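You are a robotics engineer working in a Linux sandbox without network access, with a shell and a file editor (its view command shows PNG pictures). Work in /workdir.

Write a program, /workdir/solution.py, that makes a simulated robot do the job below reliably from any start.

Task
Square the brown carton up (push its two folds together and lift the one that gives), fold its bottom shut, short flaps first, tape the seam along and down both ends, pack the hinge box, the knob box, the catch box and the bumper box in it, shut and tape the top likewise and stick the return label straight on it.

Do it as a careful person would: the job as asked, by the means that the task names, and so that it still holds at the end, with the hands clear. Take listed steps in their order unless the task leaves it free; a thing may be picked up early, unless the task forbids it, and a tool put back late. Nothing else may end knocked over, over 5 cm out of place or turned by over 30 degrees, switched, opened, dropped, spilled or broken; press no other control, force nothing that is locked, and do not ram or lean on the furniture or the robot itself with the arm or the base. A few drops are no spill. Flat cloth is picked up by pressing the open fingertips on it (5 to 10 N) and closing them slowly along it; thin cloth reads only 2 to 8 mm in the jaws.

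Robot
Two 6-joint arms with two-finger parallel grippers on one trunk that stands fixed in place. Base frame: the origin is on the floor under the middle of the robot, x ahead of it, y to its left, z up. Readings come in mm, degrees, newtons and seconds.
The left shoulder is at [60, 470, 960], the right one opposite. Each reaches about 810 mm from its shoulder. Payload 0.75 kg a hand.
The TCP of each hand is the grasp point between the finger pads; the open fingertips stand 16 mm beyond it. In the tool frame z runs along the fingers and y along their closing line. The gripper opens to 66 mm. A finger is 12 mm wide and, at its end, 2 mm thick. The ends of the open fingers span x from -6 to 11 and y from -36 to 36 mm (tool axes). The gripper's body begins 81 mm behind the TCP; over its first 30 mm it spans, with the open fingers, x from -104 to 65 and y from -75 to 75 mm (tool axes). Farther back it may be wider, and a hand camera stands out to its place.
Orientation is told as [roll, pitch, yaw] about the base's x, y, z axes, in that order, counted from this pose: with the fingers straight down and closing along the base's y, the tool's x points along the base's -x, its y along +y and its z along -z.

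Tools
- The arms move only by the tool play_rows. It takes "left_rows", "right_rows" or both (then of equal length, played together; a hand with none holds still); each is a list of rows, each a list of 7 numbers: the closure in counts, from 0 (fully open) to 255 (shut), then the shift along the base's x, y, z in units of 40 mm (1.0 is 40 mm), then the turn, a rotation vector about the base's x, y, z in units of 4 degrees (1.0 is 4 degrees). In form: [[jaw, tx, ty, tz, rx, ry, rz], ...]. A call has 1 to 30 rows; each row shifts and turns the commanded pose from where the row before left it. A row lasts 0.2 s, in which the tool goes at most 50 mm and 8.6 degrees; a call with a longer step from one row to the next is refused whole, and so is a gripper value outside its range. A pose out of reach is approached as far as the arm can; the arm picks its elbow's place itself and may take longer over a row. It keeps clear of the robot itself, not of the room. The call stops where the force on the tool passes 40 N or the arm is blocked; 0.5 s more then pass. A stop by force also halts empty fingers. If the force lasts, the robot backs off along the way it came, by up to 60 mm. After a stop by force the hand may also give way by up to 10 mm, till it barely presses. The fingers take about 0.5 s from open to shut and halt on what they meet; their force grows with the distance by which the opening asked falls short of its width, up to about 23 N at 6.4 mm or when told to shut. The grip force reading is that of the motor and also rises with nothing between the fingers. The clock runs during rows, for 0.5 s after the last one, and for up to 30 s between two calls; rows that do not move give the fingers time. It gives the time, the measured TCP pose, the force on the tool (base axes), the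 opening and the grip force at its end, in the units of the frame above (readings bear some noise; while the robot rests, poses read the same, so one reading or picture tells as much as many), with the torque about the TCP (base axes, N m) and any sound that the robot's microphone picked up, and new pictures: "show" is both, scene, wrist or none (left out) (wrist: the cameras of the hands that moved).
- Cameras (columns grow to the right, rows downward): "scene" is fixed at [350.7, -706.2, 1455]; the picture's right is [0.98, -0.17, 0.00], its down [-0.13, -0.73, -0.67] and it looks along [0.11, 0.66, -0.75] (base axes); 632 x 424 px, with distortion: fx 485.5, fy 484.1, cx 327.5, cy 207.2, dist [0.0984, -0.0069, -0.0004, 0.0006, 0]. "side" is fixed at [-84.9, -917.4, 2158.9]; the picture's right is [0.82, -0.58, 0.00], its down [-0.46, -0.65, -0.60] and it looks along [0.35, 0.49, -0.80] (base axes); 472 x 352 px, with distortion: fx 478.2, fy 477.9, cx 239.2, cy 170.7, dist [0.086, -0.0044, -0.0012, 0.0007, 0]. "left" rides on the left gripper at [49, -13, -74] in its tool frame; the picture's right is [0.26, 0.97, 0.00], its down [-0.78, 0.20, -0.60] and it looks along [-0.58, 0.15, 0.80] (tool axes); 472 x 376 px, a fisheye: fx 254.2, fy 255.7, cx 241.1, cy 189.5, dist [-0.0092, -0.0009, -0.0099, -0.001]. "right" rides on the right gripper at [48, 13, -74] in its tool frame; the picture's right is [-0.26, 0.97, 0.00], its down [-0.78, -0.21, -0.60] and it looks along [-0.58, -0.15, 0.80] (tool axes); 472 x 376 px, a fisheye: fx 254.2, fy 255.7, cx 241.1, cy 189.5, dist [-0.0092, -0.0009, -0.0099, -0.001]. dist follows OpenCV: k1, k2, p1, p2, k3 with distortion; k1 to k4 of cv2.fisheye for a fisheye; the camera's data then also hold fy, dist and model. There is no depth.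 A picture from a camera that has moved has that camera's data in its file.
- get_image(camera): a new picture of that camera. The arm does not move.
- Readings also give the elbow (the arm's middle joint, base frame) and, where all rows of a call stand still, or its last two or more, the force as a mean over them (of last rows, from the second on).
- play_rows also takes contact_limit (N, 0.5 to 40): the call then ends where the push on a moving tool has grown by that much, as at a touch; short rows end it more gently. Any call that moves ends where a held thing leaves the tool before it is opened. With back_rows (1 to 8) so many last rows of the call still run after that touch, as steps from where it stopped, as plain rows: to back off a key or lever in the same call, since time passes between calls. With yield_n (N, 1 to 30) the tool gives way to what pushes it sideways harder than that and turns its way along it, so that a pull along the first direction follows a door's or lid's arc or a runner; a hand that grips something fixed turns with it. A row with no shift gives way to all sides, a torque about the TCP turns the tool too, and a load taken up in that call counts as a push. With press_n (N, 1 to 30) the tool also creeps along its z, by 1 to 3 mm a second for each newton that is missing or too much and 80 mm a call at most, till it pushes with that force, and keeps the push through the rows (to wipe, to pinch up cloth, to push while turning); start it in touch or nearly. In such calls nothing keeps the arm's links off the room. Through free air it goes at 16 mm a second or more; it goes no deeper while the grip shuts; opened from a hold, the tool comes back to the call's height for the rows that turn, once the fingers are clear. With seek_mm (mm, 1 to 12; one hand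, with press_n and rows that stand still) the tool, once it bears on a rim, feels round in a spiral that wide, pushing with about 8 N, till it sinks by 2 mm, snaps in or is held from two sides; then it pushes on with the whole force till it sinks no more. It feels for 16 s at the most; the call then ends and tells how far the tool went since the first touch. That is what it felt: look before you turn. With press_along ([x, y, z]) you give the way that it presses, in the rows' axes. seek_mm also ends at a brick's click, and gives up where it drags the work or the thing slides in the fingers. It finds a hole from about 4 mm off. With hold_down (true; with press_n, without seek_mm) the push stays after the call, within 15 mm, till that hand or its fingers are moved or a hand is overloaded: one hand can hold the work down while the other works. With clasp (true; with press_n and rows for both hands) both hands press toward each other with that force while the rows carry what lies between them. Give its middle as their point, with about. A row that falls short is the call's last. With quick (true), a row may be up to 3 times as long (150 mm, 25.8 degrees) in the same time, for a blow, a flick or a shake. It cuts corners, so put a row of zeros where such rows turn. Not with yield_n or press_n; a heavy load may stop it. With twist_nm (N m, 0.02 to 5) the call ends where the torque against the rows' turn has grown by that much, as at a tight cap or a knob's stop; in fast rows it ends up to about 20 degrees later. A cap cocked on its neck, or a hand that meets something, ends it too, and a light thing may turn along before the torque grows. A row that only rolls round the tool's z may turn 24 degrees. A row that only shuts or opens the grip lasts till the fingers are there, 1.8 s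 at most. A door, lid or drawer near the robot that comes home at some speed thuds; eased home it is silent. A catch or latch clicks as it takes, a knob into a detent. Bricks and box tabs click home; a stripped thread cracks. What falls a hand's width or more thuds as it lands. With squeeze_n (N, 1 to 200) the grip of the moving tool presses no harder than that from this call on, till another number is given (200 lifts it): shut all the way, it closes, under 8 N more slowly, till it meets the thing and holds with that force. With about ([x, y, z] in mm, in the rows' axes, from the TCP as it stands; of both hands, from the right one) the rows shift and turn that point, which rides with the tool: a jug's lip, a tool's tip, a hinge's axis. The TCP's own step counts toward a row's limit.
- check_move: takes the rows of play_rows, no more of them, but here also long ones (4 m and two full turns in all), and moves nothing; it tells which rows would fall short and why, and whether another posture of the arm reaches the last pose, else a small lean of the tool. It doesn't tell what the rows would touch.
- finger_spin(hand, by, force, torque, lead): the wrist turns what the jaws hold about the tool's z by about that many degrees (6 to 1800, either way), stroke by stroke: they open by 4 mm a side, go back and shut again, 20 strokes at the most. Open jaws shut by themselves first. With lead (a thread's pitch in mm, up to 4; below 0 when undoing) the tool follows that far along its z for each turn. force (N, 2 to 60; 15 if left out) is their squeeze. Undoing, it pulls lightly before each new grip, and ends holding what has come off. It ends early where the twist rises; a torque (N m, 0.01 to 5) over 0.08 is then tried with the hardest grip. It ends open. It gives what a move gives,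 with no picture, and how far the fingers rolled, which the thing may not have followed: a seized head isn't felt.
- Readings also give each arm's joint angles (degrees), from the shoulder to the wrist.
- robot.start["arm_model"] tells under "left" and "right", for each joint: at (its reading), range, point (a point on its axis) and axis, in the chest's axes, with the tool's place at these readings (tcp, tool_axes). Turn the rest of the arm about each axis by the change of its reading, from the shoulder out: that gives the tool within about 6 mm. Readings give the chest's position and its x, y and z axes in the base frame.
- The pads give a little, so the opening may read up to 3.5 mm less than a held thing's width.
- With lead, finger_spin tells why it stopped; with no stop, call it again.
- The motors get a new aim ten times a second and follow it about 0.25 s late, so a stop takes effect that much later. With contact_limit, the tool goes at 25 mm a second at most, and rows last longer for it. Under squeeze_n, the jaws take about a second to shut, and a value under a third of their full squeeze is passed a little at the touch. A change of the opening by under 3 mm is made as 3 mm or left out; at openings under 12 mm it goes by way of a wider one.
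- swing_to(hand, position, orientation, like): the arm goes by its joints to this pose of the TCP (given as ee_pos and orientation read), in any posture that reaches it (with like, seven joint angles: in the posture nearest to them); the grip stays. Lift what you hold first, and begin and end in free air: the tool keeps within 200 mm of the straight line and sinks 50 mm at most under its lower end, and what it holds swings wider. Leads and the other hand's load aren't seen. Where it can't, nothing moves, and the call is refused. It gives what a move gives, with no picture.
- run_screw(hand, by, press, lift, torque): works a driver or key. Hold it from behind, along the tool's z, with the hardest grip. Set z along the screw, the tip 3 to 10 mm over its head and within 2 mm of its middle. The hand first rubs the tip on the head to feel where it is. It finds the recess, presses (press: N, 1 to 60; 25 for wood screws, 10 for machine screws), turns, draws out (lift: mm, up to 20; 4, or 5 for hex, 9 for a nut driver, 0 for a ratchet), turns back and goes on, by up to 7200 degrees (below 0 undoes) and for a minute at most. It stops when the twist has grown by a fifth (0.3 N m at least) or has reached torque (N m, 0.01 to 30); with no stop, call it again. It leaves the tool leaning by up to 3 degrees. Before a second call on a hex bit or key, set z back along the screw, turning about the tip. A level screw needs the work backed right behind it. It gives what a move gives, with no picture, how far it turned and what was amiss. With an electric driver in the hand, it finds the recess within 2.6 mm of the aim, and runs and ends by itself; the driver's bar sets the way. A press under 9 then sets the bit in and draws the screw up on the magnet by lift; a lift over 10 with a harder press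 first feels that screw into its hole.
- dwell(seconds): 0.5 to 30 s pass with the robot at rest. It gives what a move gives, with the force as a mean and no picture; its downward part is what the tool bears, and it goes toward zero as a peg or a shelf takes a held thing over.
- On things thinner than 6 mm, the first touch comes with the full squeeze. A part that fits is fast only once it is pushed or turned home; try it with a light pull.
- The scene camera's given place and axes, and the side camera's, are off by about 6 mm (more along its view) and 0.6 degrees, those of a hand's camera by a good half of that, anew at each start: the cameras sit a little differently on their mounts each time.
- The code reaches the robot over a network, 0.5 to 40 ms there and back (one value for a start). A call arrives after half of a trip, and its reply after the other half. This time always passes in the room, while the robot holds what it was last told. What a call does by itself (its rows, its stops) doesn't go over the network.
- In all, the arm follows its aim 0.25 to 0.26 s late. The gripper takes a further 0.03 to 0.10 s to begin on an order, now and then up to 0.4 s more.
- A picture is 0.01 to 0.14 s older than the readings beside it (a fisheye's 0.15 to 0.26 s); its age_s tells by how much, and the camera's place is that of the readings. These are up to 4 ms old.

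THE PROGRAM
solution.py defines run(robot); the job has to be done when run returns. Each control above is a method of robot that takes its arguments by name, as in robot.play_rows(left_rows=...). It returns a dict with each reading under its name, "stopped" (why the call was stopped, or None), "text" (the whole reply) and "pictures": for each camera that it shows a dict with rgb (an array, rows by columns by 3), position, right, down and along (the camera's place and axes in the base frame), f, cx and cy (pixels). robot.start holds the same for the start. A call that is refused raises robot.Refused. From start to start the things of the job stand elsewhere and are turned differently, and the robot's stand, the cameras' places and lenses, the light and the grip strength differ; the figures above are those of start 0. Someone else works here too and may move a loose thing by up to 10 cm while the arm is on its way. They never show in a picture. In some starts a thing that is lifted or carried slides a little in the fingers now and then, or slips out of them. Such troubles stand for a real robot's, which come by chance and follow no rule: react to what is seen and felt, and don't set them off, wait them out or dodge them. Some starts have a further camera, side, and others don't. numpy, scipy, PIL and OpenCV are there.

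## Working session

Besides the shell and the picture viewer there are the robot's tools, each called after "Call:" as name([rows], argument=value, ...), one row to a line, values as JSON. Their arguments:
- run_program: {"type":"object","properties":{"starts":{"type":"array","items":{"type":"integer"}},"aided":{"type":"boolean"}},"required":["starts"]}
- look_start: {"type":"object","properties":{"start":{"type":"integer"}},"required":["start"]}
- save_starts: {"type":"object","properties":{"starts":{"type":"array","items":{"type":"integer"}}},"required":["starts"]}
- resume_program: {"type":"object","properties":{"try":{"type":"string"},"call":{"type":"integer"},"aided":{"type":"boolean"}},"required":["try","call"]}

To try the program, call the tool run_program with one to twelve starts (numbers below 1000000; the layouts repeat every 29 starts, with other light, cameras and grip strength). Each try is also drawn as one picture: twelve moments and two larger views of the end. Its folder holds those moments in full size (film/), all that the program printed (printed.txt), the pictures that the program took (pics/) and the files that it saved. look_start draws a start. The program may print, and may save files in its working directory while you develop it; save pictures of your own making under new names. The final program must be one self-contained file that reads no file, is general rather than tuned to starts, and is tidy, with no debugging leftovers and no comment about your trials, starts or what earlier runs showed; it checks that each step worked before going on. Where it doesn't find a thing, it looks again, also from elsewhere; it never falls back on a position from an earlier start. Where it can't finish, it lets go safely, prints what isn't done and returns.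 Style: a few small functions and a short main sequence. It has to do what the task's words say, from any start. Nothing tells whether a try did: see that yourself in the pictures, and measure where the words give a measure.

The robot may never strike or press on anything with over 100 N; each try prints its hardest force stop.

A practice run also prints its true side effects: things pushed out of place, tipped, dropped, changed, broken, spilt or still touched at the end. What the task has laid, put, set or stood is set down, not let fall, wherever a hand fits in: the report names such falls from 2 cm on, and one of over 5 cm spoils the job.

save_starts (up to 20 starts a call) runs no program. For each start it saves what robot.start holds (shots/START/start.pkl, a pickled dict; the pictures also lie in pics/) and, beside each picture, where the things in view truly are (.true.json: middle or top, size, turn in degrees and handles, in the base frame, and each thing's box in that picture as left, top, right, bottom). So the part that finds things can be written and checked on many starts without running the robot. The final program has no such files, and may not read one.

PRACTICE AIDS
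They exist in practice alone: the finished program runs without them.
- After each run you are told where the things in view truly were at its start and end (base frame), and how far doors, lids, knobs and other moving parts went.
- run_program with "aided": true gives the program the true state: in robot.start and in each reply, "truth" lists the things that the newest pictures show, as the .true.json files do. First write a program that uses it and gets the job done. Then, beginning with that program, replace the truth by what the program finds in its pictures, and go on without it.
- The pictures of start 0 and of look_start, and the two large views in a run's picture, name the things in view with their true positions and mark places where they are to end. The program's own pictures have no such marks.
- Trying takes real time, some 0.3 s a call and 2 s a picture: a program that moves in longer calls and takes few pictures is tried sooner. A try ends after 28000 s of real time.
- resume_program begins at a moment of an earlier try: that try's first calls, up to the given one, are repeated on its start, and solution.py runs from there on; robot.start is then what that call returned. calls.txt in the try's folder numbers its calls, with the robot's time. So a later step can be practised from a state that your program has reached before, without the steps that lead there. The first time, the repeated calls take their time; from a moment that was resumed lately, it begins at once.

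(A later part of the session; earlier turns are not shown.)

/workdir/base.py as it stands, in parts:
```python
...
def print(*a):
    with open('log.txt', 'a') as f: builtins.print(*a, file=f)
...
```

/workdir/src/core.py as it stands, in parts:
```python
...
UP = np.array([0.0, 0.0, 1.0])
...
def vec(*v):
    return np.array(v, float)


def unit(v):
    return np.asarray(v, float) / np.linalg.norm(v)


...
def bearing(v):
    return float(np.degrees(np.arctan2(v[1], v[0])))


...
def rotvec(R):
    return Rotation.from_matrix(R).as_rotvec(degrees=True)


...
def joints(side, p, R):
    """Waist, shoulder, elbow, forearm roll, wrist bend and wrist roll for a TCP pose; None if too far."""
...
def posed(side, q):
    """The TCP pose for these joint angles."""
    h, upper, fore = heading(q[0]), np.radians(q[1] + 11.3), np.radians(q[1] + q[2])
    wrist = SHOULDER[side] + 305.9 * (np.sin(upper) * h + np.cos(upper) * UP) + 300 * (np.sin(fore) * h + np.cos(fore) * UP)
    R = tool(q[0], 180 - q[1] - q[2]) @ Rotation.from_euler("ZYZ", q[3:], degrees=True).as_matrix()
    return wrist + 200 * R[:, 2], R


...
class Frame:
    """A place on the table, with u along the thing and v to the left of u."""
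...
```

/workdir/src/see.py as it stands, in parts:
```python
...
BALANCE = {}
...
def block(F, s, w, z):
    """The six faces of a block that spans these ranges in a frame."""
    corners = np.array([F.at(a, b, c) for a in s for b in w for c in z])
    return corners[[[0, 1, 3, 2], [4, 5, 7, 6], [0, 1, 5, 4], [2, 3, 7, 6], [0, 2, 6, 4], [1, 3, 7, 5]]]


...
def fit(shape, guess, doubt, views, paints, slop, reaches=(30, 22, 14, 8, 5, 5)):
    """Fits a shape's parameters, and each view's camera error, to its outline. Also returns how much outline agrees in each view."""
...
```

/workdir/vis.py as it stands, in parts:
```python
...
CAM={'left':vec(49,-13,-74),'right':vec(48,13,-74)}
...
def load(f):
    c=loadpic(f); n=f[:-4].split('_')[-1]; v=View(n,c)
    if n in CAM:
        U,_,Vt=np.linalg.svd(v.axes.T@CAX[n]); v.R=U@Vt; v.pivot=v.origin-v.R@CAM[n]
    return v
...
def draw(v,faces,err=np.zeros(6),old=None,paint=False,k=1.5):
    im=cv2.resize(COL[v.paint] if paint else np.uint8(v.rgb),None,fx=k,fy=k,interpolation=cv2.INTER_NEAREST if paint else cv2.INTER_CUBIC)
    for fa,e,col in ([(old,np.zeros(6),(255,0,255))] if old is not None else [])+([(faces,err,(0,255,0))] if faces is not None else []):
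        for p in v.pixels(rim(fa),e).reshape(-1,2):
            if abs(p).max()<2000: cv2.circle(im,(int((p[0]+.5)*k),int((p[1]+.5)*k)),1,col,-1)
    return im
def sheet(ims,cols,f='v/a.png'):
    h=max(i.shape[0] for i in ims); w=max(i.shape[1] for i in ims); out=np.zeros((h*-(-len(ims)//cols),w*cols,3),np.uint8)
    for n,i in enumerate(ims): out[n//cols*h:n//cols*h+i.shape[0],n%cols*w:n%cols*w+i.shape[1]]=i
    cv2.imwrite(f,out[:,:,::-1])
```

Call:
run_program(starts=[14,15,27], aided=true)

```text
start 14: the program ran to its end; ended at 168 s after 83 calls; force stops 0; side effects: none; picture: runs/067_start14/film.png
truly, at the start (base frame, mm): brown carton middle [458.0, -8.0, 742.0], turned -94.0 degrees; hinge box middle [306.0, 136.0, 755.0], turned -89.0 degrees; brown carton inside top [413.0, -4.0, 818.0], turned -94.0 degrees; knob box middle [482.0, 251.0, 760.0], turned -111.0 degrees; catch box middle [328.0, 253.0, 754.0], turned -74.0 degrees; bumper box middle [385.0, 160.0, 752.0], turned -125.0 degrees; return label middle [610.0, 182.0, 815.0], turned -94.0 degrees; brown carton front bottom flap middle [369.0, -1.0, 742.0], turned to 0.0 degrees (shut 90.0, open 0.0); brown carton left bottom flap middle [376.0, 34.0, 748.0], turned to 0.0 degrees (shut 90.0, open 0.0); brown carton back bottom flap middle [358.0, -150.0, 751.0], turned to 0.0 degrees (shut 90.0, open 0.0); brown carton left wall middle [460.0, 27.0, 748.0], turned to 2.0 degrees (shut 90.0, open 0.0); brown carton back wall middle [446.0, -157.0, 751.0], turned to 178.0 degrees (shut 90.0, open 0.0); brown carton left top flap middle [545.0, 21.0, 748.0], turned to 0.0 degrees (shut 90.0, open 0.0); brown carton front top flap middle [546.0, -14.0, 742.0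], turned to 0.0 degrees (shut 90.0, open 0.0); brown carton back top flap middle [535.0, -164.0, 751.0], turned to 0.0 degrees (shut 90.0, open 0.0); label feeder middle [636.0, 181.0, 777.0], turned -94.0 degrees
truly, at the end (base frame, mm): brown carton middle [458.0, -8.0, 742.0], turned -94.0 degrees; hinge box middle [306.0, 136.0, 755.0], turned -89.0 degrees; brown carton inside top [413.0, -4.0, 818.0], turned -94.0 degrees; knob box middle [482.0, 251.0, 760.0], turned -111.0 degrees; catch box middle [328.0, 253.0, 754.0], turned -74.0 degrees; bumper box middle [385.0, 160.0, 752.0], turned -125.0 degrees; return label middle [610.0, 182.0, 815.0], turned -94.0 degrees; brown carton back wall middle [446.0, -157.0, 751.0], turned to 178.0 degrees (shut 90.0, open 0.0); brown carton right bottom flap middle [359.0, -186.0, 744.0], turned to -0.0 degrees (shut 90.0, open 0.0); brown carton back bottom flap middle [358.0, -150.0, 751.0], turned to 0.0 degrees (shut 90.0, open 0.0); brown carton back top flap middle [535.0, -164.0, 751.0], turned to 0.0 degrees (shut 90.0, open 0.0); brown carton front bottom flap middle [369.0, -1.0, 742.0], turned to 0.0 degrees (shut 90.0, open 0.0); brown carton front top flap middle [546.0, -14.0, 742.0], turned to 0.0 degrees (shut 90.0, open 0.0); brown carton left wall middle [460.0, 27.0, 748.0], turned to 2.0 degrees (shut 90.0, open 0.0); blue tape gun middle [475.0, -443.0, 769.0], turned -9.0 degrees; brown carton left bottom flap middle [376.0, 34.0, 748.0], turned to 0.0 degrees (shut 90.0, open 0.0)
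truly, parts that move: brown carton front bottom flap turns from 90 (shut) to 0 (open) degrees: 0 at the start, 0 to 0 on the way, 0 at the end; brown carton left bottom flap turns from 90 (shut) to 0 (open) degrees: 0 at the start, 0 to 0 on the way, 0 at the end; brown carton back bottom flap turns from 90 (shut) to 0 (open) degrees: 0 at the start, 0 to 0 on the way, 0 at the end; brown carton left wall turns from 90 (shut) to 0 (open) degrees: 2 at the start, 2 to 2 on the way, 2 at the end; brown carton back wall turns from 90 (shut) to 0 (open) degrees: 178 at the start, 178 to 178 on the way, 178 at the end; brown carton left top flap turns from 90 (shut) to 0 (open) degrees: 0 at the start, 0 to 0 on the way, 0 at the end; brown carton front top flap turns from 90 (shut) to 0 (open) degrees: 0 at the start, 0 to 0 on the way, 0 at the end; brown carton back top flap turns from 90 (shut) to 0 (open) degrees: 0 at the start, 0 to 0 on the way, 0 at the end

start 15: the program ran to its end; ended at 165 s after 83 calls; force stops 0; side effects: none; picture: runs/067_start15/film.png
truly, at the start (base frame, mm): brown carton middle [428.0, -33.0, 742.0], turned -80.0 degrees; hinge box middle [375.0, 179.0, 755.0], turned -167.0 degrees; brown carton inside top [384.0, -40.0, 818.0], turned -80.0 degrees; knob box middle [308.0, 296.0, 760.0], turned -29.0 degrees; catch box middle [534.0, 162.0, 754.0], turned 122.0 degrees; bumper box middle [419.0, 286.0, 752.0], turned -36.0 degrees; return label middle [530.0, 322.0, 815.0], turned -93.0 degrees; brown carton front bottom flap middle [340.0, -48.0, 742.0], turned to 0.0 degrees (shut 90.0, open 0.0); brown carton left bottom flap middle [338.0, -13.0, 748.0], turned to 0.0 degrees (shut 90.0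, open 0.0); brown carton back bottom flap middle [366.0, -196.0, 751.0], turned to 0.0 degrees (shut 90.0, open 0.0); brown carton left wall middle [421.0, 2.0, 748.0], turned to 2.0 degrees (shut 90.0, open 0.0); brown carton back wall middle [454.0, -180.0, 751.0], turned to 178.0 degrees (shut 90.0, open 0.0); brown carton right bottom flap middle [376.0, -230.0, 744.0], turned to -0.0 degrees (shut 90.0, open 0.0); brown carton right wall middle [460.0, -215.0, 744.0], turned to 2.0 degrees (shut 90.0, open 0.0); label feeder middle [556.0, 320.0, 777.0], turned -93.0 degrees; brown carton left top flap middle [505.0, 17.0, 748.0], turned to 0.0 degrees (shut 90.0, open 0.0)
truly, at the end (base frame, mm): brown carton middle [428.0, -33.0, 742.0], turned -80.0 degrees; hinge box middle [375.0, 179.0, 755.0], turned -167.0 degrees; brown carton inside top [384.0, -40.0, 818.0], turned -80.0 degrees; knob box middle [308.0, 296.0, 760.0], turned -29.0 degrees; catch box middle [534.0, 162.0, 754.0], turned 122.0 degrees; bumper box middle [419.0, 286.0, 752.0], turned -36.0 degrees; return label middle [530.0, 322.0, 815.0], turned -93.0 degrees; brown carton back bottom flap middle [366.0, -196.0, 751.0], turned to 0.0 degrees (shut 90.0, open 0.0); brown carton back wall middle [454.0, -180.0, 751.0], turned to 178.0 degrees (shut 90.0, open 0.0); brown carton right bottom flap middle [376.0, -230.0, 744.0], turned to -0.0 degrees (shut 90.0, open 0.0); brown carton front bottom flap middle [340.0, -48.0, 742.0], turned to 0.0 degrees (shut 90.0, open 0.0); brown carton right wall middle [460.0, -215.0, 744.0], turned to 2.0 degrees (shut 90.0, open 0.0); brown carton left bottom flap middle [338.0, -13.0, 748.0], turned to 0.0 degrees (shut 90.0, open 0.0); brown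 carton left wall middle [421.0, 2.0, 748.0], turned to 2.0 degrees (shut 90.0, open 0.0); brown carton back top flap middle [541.0, -165.0, 751.0], turned to 0.0 degrees (shut 90.0, open 0.0); brown carton right top flap middle [544.0, -200.0, 744.0], turned to -0.0 degrees (shut 90.0, open 0.0)
truly, parts that move: brown carton front bottom flap turns from 90 (shut) to 0 (open) degrees: 0 at the start, 0 to 0 on the way, 0 at the end; brown carton left bottom flap turns from 90 (shut) to 0 (open) degrees: 0 at the start, 0 to 0 on the way, 0 at the end; brown carton back bottom flap turns from 90 (shut) to 0 (open) degrees: 0 at the start, 0 to 0 on the way, 0 at the end; brown carton left wall turns from 90 (shut) to 0 (open) degrees: 2 at the start, 2 to 2 on the way, 2 at the end; brown carton back wall turns from 90 (shut) to 0 (open) degrees: 178 at the start, 178 to 178 on the way, 178 at the end; brown carton right bottom flap turns from 90 (shut) to 0 (open) degrees: -0 at the start, -0 to -0 on the way, -0 at the end; brown carton right wall turns from 90 (shut) to 0 (open) degrees: 2 at the start, 2 to 2 on the way, 2 at the end; brown carton left top flap turns from 90 (shut) to 0 (open) degrees: 0 at the start, 0 to 0 on the way, 0 at the end

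start 27: the program ran to its end; ended at 134 s after 82 calls; force stops 0; side effects: none; picture: runs/067_start27/film.png
truly, at the start (base frame, mm): brown carton middle [456.0, -51.0, 742.0], turned -80.0 degrees; hinge box middle [383.0, 134.0, 755.0], turned 113.0 degrees; brown carton inside top [412.0, -59.0, 818.0], turned -80.0 degrees; knob box middle [572.0, 221.0, 760.0], turned -78.0 degrees; catch box middle [533.0, 123.0, 754.0], turned -151.0 degrees; bumper box middle [485.0, 248.0, 752.0], turned -98.0 degrees; return label middle [668.0, 186.0, 815.0], turned -90.0 degrees; brown carton back bottom flap middle [393.0, -214.0, 751.0], turned to 0.0 degrees (shut 90.0, open 0.0); brown carton front bottom flap middle [368.0, -66.0, 742.0], turned to 0.0 degrees (shut 90.0, open 0.0); brown carton left bottom flap middle [366.0, -31.0, 748.0], turned to 0.0 degrees (shut 90.0, open 0.0); brown carton right bottom flap middle [403.0, -248.0, 744.0], turned to -0.0 degrees (shut 90.0, open 0.0); brown carton back wall middle [481.0, -199.0, 751.0], turned to 178.0 degrees (shut 90.0, open 0.0); brown carton left wall middle [450.0, -17.0, 748.0], turned to 2.0 degrees (shut 90.0, open 0.0); brown carton right wall middle [487.0, -234.0, 744.0], turned to 2.0 degrees (shut 90.0, open 0.0); label feeder middle [694.0, 186.0, 777.0], turned -90.0 degrees; brown carton back top flap middle [569.0, -184.0, 751.0], turned to 0.0 degrees (shut 90.0, open 0.0)
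truly, at the end (base frame, mm): brown carton middle [456.0, -51.0, 742.0], turned -80.0 degrees; hinge box middle [383.0, 134.0, 755.0], turned 113.0 degrees; brown carton inside top [412.0, -59.0, 818.0], turned -80.0 degrees; knob box middle [572.0, 221.0, 760.0], turned -78.0 degrees; catch box middle [533.0, 123.0, 754.0], turned -151.0 degrees; bumper box middle [485.0, 248.0, 752.0], turned -98.0 degrees; return label middle [668.0, 186.0, 815.0], turned -90.0 degrees; brown carton back wall middle [481.0, -199.0, 751.0], turned to 178.0 degrees (shut 90.0, open 0.0); brown carton back bottom flap middle [393.0, -214.0, 751.0], turned to 0.0 degrees (shut 90.0, open 0.0); brown carton left bottom flap middle [366.0, -31.0, 748.0], turned to 0.0 degrees (shut 90.0, open 0.0); brown carton right wall middle [487.0, -234.0, 744.0], turned to 2.0 degrees (shut 90.0, open 0.0); brown carton right bottom flap middle [403.0, -248.0, 744.0], turned to -0.0 degrees (shut 90.0, open 0.0); brown carton front bottom flap middle [368.0, -66.0, 742.0], turned to 0.0 degrees (shut 90.0, open 0.0); brown carton left wall middle [450.0, -17.0, 748.0], turned to 2.0 degrees (shut 90.0, open 0.0); brown carton back top flap middle [569.0, -184.0, 751.0], turned to 0.0 degrees (shut 90.0, open 0.0); brown carton left top flap middle [533.0, -2.0, 748.0], turned to 0.0 degrees (shut 90.0, open 0.0)
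truly, parts that move: brown carton back bottom flap turns from 90 (shut) to 0 (open) degrees: 0 at the start, 0 to 0 on the way, 0 at the end; brown carton front bottom flap turns from 90 (shut) to 0 (open) degrees: 0 at the start, 0 to 0 on the way, 0 at the end; brown carton left bottom flap turns from 90 (shut) to 0 (open) degrees: 0 at the start, 0 to 0 on the way, 0 at the end; brown carton right bottom flap turns from 90 (shut) to 0 (open) degrees: -0 at the start, -0 to -0 on the way, -0 at the end; brown carton back wall turns from 90 (shut) to 0 (open) degrees: 178 at the start, 178 to 178 on the way, 178 at the end; brown carton left wall turns from 90 (shut) to 0 (open) degrees: 2 at the start, 2 to 2 on the way, 2 at the end; brown carton right wall turns from 90 (shut) to 0 (open) degrees: 2 at the start, 2 to 2 on the way, 2 at the end; brown carton back top flap turns from 90 (shut) to 0 (open) degrees: 0 at the start, 0 to 0 on the way, 0 at the end
```

```bash
cd /workdir && cat >> src/see.py <<'E'


def flat_carton(x, y, yaw):
    F = Frame(x, y, yaw)
    return np.concatenate([block(F, (-186, 35), (-127, 127), (0, 4)), block(F, (35, 186), (-123, 123), (2, 6)),
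                           block(F, (-186, -35), (-123, 123), (6, 10)), block(F, (-35, 186), (-127, 127), (9, 12.5))])
E
cat > t_cal.py <<'E'
from vis import *
import pickle
SZ={'hinge box':(92,50,30),'knob box':(78,52,40),'catch box':(70,44,28),'bumper box':(60,40,24)}
def world(s):
    T=shot_truth(s); t=T['brown carton back wall']; u=unit(np.cross(UP,t['axis'])); u*=-np.sign(u[1]); c=vec(*t['centre'])-75*u
    f=[flat_carton(*c[:2],bearing(u))]
    for n,z in SZ.items():
        if n in T: f.append(block(Frame(*T[n]['centre'][:2],T[n]['yaw']),(-z[0]/2,z[0]/2),(-z[1]/2,z[1]/2),(0,z[2])))
    return np.concatenate(f)
if __name__=='__main__':
  data=[];ims=[]
  for s in (14,15,27):
    f=glob.glob(f'runs/067_start{s}/**/cal.json',recursive=True)[0]; D=f[:-8]; W=world(s); BALANCE.clear()
    for i,m in enumerate(json.load(open(f))):
        v=load(f"{D}cal_{i}_{m['side']}.png"); v.pivot=vec(*m['p'])
        _,e,q=fit(lambda:W,[],[],[v],('card','red','blue','green','yellow','white'),[[25,25,25,8,8,8]],(30,30,22,14,8,5,5))
        data.append(dict(m,start=s,e=e[0],quality=q[0]))
        if i%4==0 and s==14: ims.append(draw(v,W,e[0],k=.8))
        if s!=15 and i%2==0: print(s,m['side'][0],np.round(np.delete(m['q'],2)).astype(int),e[0],np.array(m['R']).T@e[0][3:],round(q[0]))
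  pickle.dump(data,open('v/cal.pkl','wb')); sheet(ims,5)
E
python3 t_cal.py
```

```text
14 l [47 33 81 16 39 -8] [ 1.5 -1.4  7.7  0.3  2.8  4. ] [-0.4  1.2 -4.7] 164
14 l [ 77  35  77 -36  58  60] [ 5.1  7.1  3.4 -0.9  1.8  3.1] [ 0.   1.7 -3.3] 194
14 l [ 21  40  74  48  66 -79] [ 8.3  5.4  4.7 -1.5  1.7  1.2] [ 0.8 -1.6 -1.9] 138
14 l [ 72  40  51 -22  84 -16] [ 9.5  9.2  6.4 -1.2  2.8  2.3] [ 2.9 -0.2 -2.5] 253
14 l [ 42  28  95  32  27 -53] [11.3  5.2  4.  -1.4  3.5  2.4] [ 1.6  0.  -4.1] 119
14 l [ 36  33  79  30  50 -76] [ 5.7  5.6  3.9 -1.4  2.   1.9] [ 0.6 -1.3 -2.7] 153
14 l [ 64  32  85 -25  44  63] [ 6.4  7.   1.5 -0.9  2.   3.3] [-0.3  1.4 -3.7] 166
14 l [ 68  43  66 -33  57  55] [ 7.5  9.   5.4 -0.9  2.5  3. ] [ 0.2  2.4 -3.2] 118
14 l [ 31  49  55  41  75 -99] [ 3.  -1.9  6.8 -0.9  1.6  1.4] [-0.2 -1.5 -1.8] 156
14 l [ 36  59  33  34  85 -65] [ 4.2 -5.5  4.  -0.4  1.9  0.9] [ 1.1 -1.  -1.6] 133
14 r [ 23  24  88  30  68 -22] [ 1.3  1.   1.4  1.1  0.5 -2.8] [-0.8 -1.5  2.6] 204
14 r [  19   36   81   39   68 -108] [-3.2  3.9  4.5  0.4 -0.2 -2.8] [ 1.9 -0.2  2.1] 122
14 r [ 50  -6 136 -19  17  50] [-1.8  4.1  3.   2.3  0.8 -2.5] [-0.8 -0.6  3.4] 243
14 r [ 36  26  84   9  68 -78] [-2.7  7.1  1.4  0.9 -0.2 -2.8] [ 0.9 -0.8  2.6] 228
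14 r [ 51  30  71 -14  71 -30] [-3.8 10.3 -1.   1.5 -0.2 -2.5] [ 0.1 -0.8  2.8] 189
14 r [47 26 70  1 76 -6] [-7.   7.9  2.9  1.1 -0.3 -3. ] [ 0.  -1.1  3.1] 270
14 r [ 62  11 116 -35  34  40] [-3.1  2.1  1.6  2.5  1.  -2.1] [-1.1 -0.6  3.2] 154
14 r [  9  39  75  50  79 137] [-2.9 -7.4  5.9  0.4 -0.6 -2.9] [-0.8  2.6  1.4] 150
14 r [ 53  11 112 -29  37  50] [-1.1  7.8  7.1  1.9  1.6 -2.9] [-0.7  0.9  3.7] 127
14 r [40 22 92 16 53 33] [ 8.1  6.3  7.3  1.   2.4 -2.8] [-0.8  1.4  3.5] 198
27 l [49 42 65 14 46 -4] [10.9  3.3  9.5 -4.4  5.1  5.6] [ 3.4 -1.  -8. ] 142
27 l [ 56  25  92  -4  22 113] [12.3  9.4  3.  -4.2  5.5  5.8] [-0.2  1.4 -9. ] 277
27 l [54 50 33  2 83 18] [ 2.1  3.2  3.4 -4.5  5.1  2.6] [ 5.9  1.1 -4.1] 272
27 l [ 45  35  82  26  32 -45] [12.   7.8  7.6 -4.8  2.8  6. ] [-0.2 -3.4 -7.5] 131
27 l [ 38  41  64  26  55 -70] [ 7.4 -1.8 14.  -5.   2.3  5. ] [-1.2 -4.5 -5.8] 141
27 l [ 65  40  70 -22  50  59] [ 4.6  8.4 -1.5 -3.8  5.8  5. ] [ 2.4  3.9 -7.2] 179
27 l [ 68  54  45 -30  65  48] [ 3.8  7.8 -4.9 -3.5  6.1  4. ] [ 3.3  4.5 -5.9] 162
27 l [ 54  27  89   5  30 -33] [11.3  9.4  6.2 -4.5  4.8  6.2] [ 1.1 -2.  -8.7] 147
27 l [ 49  32  82  21  41 -15] [11.9  3.8  8.9 -4.4  4.5  6.1] [ 2.9 -2.3 -7.9] 177
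27 l [ 44  56  35  20  68 -37] [ 5.9 -1.4 11.8 -4.9  3.7  3.6] [ 2.4 -4.2 -5.2] 155
27 r [ 21  12 112  34  41 -52] [ -0.7 -10.9   2.2   1.1   0.6   1.6] [-1.7 -0.3 -0.9] 153
27 r [ 27  22  94  17  57 -63] [  5.  -16.5   3.8   1.4   1.6   2.1] [-2.3 -1.1 -1.5] 177
27 r [ 40 -10 133   4  28  -8] [ -3.4 -14.9   6.6  -0.7   2.2   1. ] [-1.4  2.  -0.4] 243
27 r [ 43   6 114 -21  37   7] [-2.8 -9.4  5.8 -2.2  2.5  0. ] [-0.7  3.2 -0.7] 195
27 r [ 43   6 113 -19  37   6] [ -2.3 -10.1   5.3  -2.    2.5   0.3] [-0.9  3.  -0.8] 183
27 r [ 43   6 113 -19  37   6] [ -2.4 -11.2   4.6  -1.8   2.3   0.4] [-1.   2.7 -0.8] 191
27 r [ 43   6 113 -19  37   6] [ -2.3 -10.9   4.9  -1.8   2.4   0.4] [-1.   2.8 -0.8] 191
27 r [40 35 68  2 72  1] [-5.7 -6.3  7.1 -0.4  1.8  1.3] [-0.9  1.7 -1.2] 191
27 r [  31   39   66   20   75 -116] [10.7 -1.4  3.8  1.1  2.   1.9] [-0.9 -2.5 -1.3] 179
27 r [ 42  13 113  23  19  66] [-3.8 -5.   3.4 -0.7  0.9  0.9] [ 1.2  0.7 -0.6] 205
```

```bash
cd /workdir && cat > t_cal2.py <<'E'
from vis import *
import pickle
np.set_printoptions(precision=2)
data=[d for d in pickle.load(open('v/cal.pkl','rb')) if d['quality']>90]
def jac(side,p,R):
    q=joints(side,p,R); p0,R0=posed(side,q); J=[]
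    for e in np.eye(6):
        a,B=posed(side,q+.01*e); J.append(np.r_[a-p0,rotvec(B@R0.T)]*100)
    return q,np.array(J).T
for d in data:
    d['p']=vec(*d['p']); d['R']=np.array(d['R']); d['qq'],d['J']=jac(d['side'],d['p'],d['R'])
    J,R=d['J'],d['R']; com=-90*R[:,2]-15*R[:,0]
    d['tau']=np.array([-(J[:3,j]+np.radians(np.cross(J[3:,j],com)))[2] for j in range(6)])*57.3/100
keys=sorted({(d['start'],d['side']) for d in data}); W=vec(.5,.5,.5,2.5,2.5,2.5)
def solve(name,mount,shared,extra=None,show=True):
    A=[];b=[]; n=6+6+3; S=len(shared(data[0]).T); E=0 if extra is None else len(extra(data[0]).T); n+=E
    for d in data:
        k=keys.index((d['start'],d['side'])); row=np.zeros((6,len(keys)*n+S)); R=d['R']
        M=np.zeros((6,6)); M[:3,:3]=R; M[3:,3:]=R; arm=-R@CAM[d['side']]
        M[:3,3:]=np.array([np.radians(np.cross(R[:,i],arm)) for i in range(3)]).T
        B=np.zeros((6,3)); B[:3]=np.eye(3)
        row[:,k*n:k*n+n]=np.c_[d['J'],M*mount,B*0,extra(d) if extra else np.zeros((6,0))]; row[:,len(keys)*n:]=shared(d); A.append(row*W[:,None]); b.append(d['e']*W)
    A=np.vstack(A); b=np.concatenate(b); pri=np.r_[np.tile(np.r_[[1/3]*6,[1/2]*3,[1/.3]*3,[1/3]*3,[1]*E],len(keys)),[.2]*S]
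    x=np.linalg.solve(A.T@A+np.diag(pri**2),A.T@b); r=(b-A@x).reshape(-1,6)/W
    print(name,'rms',r.std(0),'shared',x[len(keys)*n:])
    if show:
        for i,k in enumerate(keys): print('   ',k,x[i*n:i*n+6],x[i*n+6:i*n+12]*mount,x[i*n+15:i*n+n])
    return r
print('raw',np.array([d['e'] for d in data]).std(0),len(data))
none=lambda d:np.zeros((6,0))
solve('offsets',0,none); solve('+mount',1,none,show=0)
solve('+flex',1,lambda d:(d['J']*d['tau'])[:,1:])
solve('+flex+lash',1,lambda d:np.c_[(d['J']*d['tau'])[:,1:],(d['J']*np.tanh(d['tau']*8))[:,3:],d['J'][:,:3]*d['drift']],show=0)
solve('+gain',1,lambda d:(d['J']*d['tau'])[:,1:],lambda d:d['J']*(d['qq']-(0,30,80,0,55,0))*.02)
E
python3 t_cal2.py
```

```text
raw [5.01 7.05 3.89 1.87 2.03 2.43] 120
offsets rms [3.56 4.08 2.6  0.38 0.7  0.35] shared []
    (14, 'left') [ 1.15  0.07 -0.78 -1.87  1.44 -1.26] [0. 0. 0. 0. 0. 0.] []
    (14, 'right') [ 0.02 -0.27 -0.02  1.01 -0.6   2.46] [0. 0. 0. 0. 0. 0.] []
    (15, 'left') [-0.55  0.16  0.01  0.69 -1.5  -0.17] [0. 0. 0. 0. 0. 0.] []
    (15, 'right') [ 0.24  0.03 -1.18  0.22  1.41 -0.92] [0. 0. 0. 0. 0. 0.] []
    (27, 'left') [ 2.31 -0.74  0.73 -6.47 -0.81 -0.94] [0. 0. 0. 0. 0. 0.] []
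    (27, 'right') [-1.44 -0.54 -0.23  2.1   2.6  -3.68] [0. 0. 0. 0. 0. 0.] []
+mount rms [2.56 3.32 2.06 0.35 0.61 0.32] shared []
+flex rms [2.59 3.35 2.02 0.35 0.57 0.33] shared [ 0.08 -0.21  0.4   0.51  3.8 ]
    (14, 'left') [ 0.9  -0.6   0.14 -1.79  1.2  -1.43] [-1.53  3.58  0.81  0.08  0.15 -0.08] []
    (14, 'right') [-0.18 -0.78  0.96  1.19 -0.94  2.22] [-2.93  2.94 -0.95  0.17  0.27 -0.05] []
    (15, 'left') [-0.48 -0.73  1.15  0.79 -1.66 -0.17] [-1.34 -0.91  2.33  0.24 -0.06  0.02] []
    (15, 'right') [ 0.17  0.39 -0.46  0.36  0.56 -1.02] [-2.33  1.37 -7.72  0.1   0.46 -0.05] []
    (27, 'left') [ 2.25 -1.44  1.57 -6.67 -0.97 -0.86] [-0.11  1.09  1.47 -0.31  0.08 -0.03] []
    (27, 'right') [-0.97  0.61 -0.54  2.    1.95 -3.21] [ 4.04 -3.44 -9.32 -0.18  0.18  0.05] []
+flex+lash rms [2.58 3.33 2.01 0.35 0.57 0.33] shared [ 0.08 -0.21  0.64  0.59  2.68 -0.1  -0.07  0.16  0.04 -0.01 -0.01]
+gain rms [2.61 3.29 2.01 0.35 0.53 0.33] shared [ 0.25 -0.35  0.65  0.48  5.36]
    (14, 'left') [ 0.68 -1.33  0.35 -1.77  1.23 -1.39] [-0.82  3.48  0.06  0.09  0.25 -0.08] [-0.22 -0.2   0.13  0.43 -0.19 -0.13]
    (14, 'right') [-0.63 -1.84  1.35  1.14 -0.68  2.29] [-3.04  2.66  0.74  0.16  0.24 -0.04] [ 0.57 -0.52 -0.07  0.13 -0.05 -0.  ]
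    (15, 'left') [-0.52 -1.49  1.54  0.83 -1.72 -0.18] [-1.28 -1.01  1.79  0.27 -0.05  0.02] [-0.04 -0.85 -0.28  0.3   0.   -0.05]
    (15, 'right') [-0.23 -0.64 -0.17  0.38  0.91 -1.  ] [-2.41  1.19 -5.71  0.13  0.42 -0.04] [ 0.49 -0.18  0.09 -0.34 -0.15 -0.08]
    (27, 'left') [ 1.95 -2.32  1.99 -6.71 -0.94 -0.85] [-0.18  1.16  0.95 -0.32 -0.01 -0.03] [-0.27 -0.09  0.09 -0.22  0.19 -0.02]
    (27, 'right') [-1.16 -0.16 -0.68  2.14  2.42 -3.44] [ 4.01 -3.17 -7.25 -0.11  0.14  0.05] [ 0.17  0.6   0.86 -0.32  0.21 -0.33]
```

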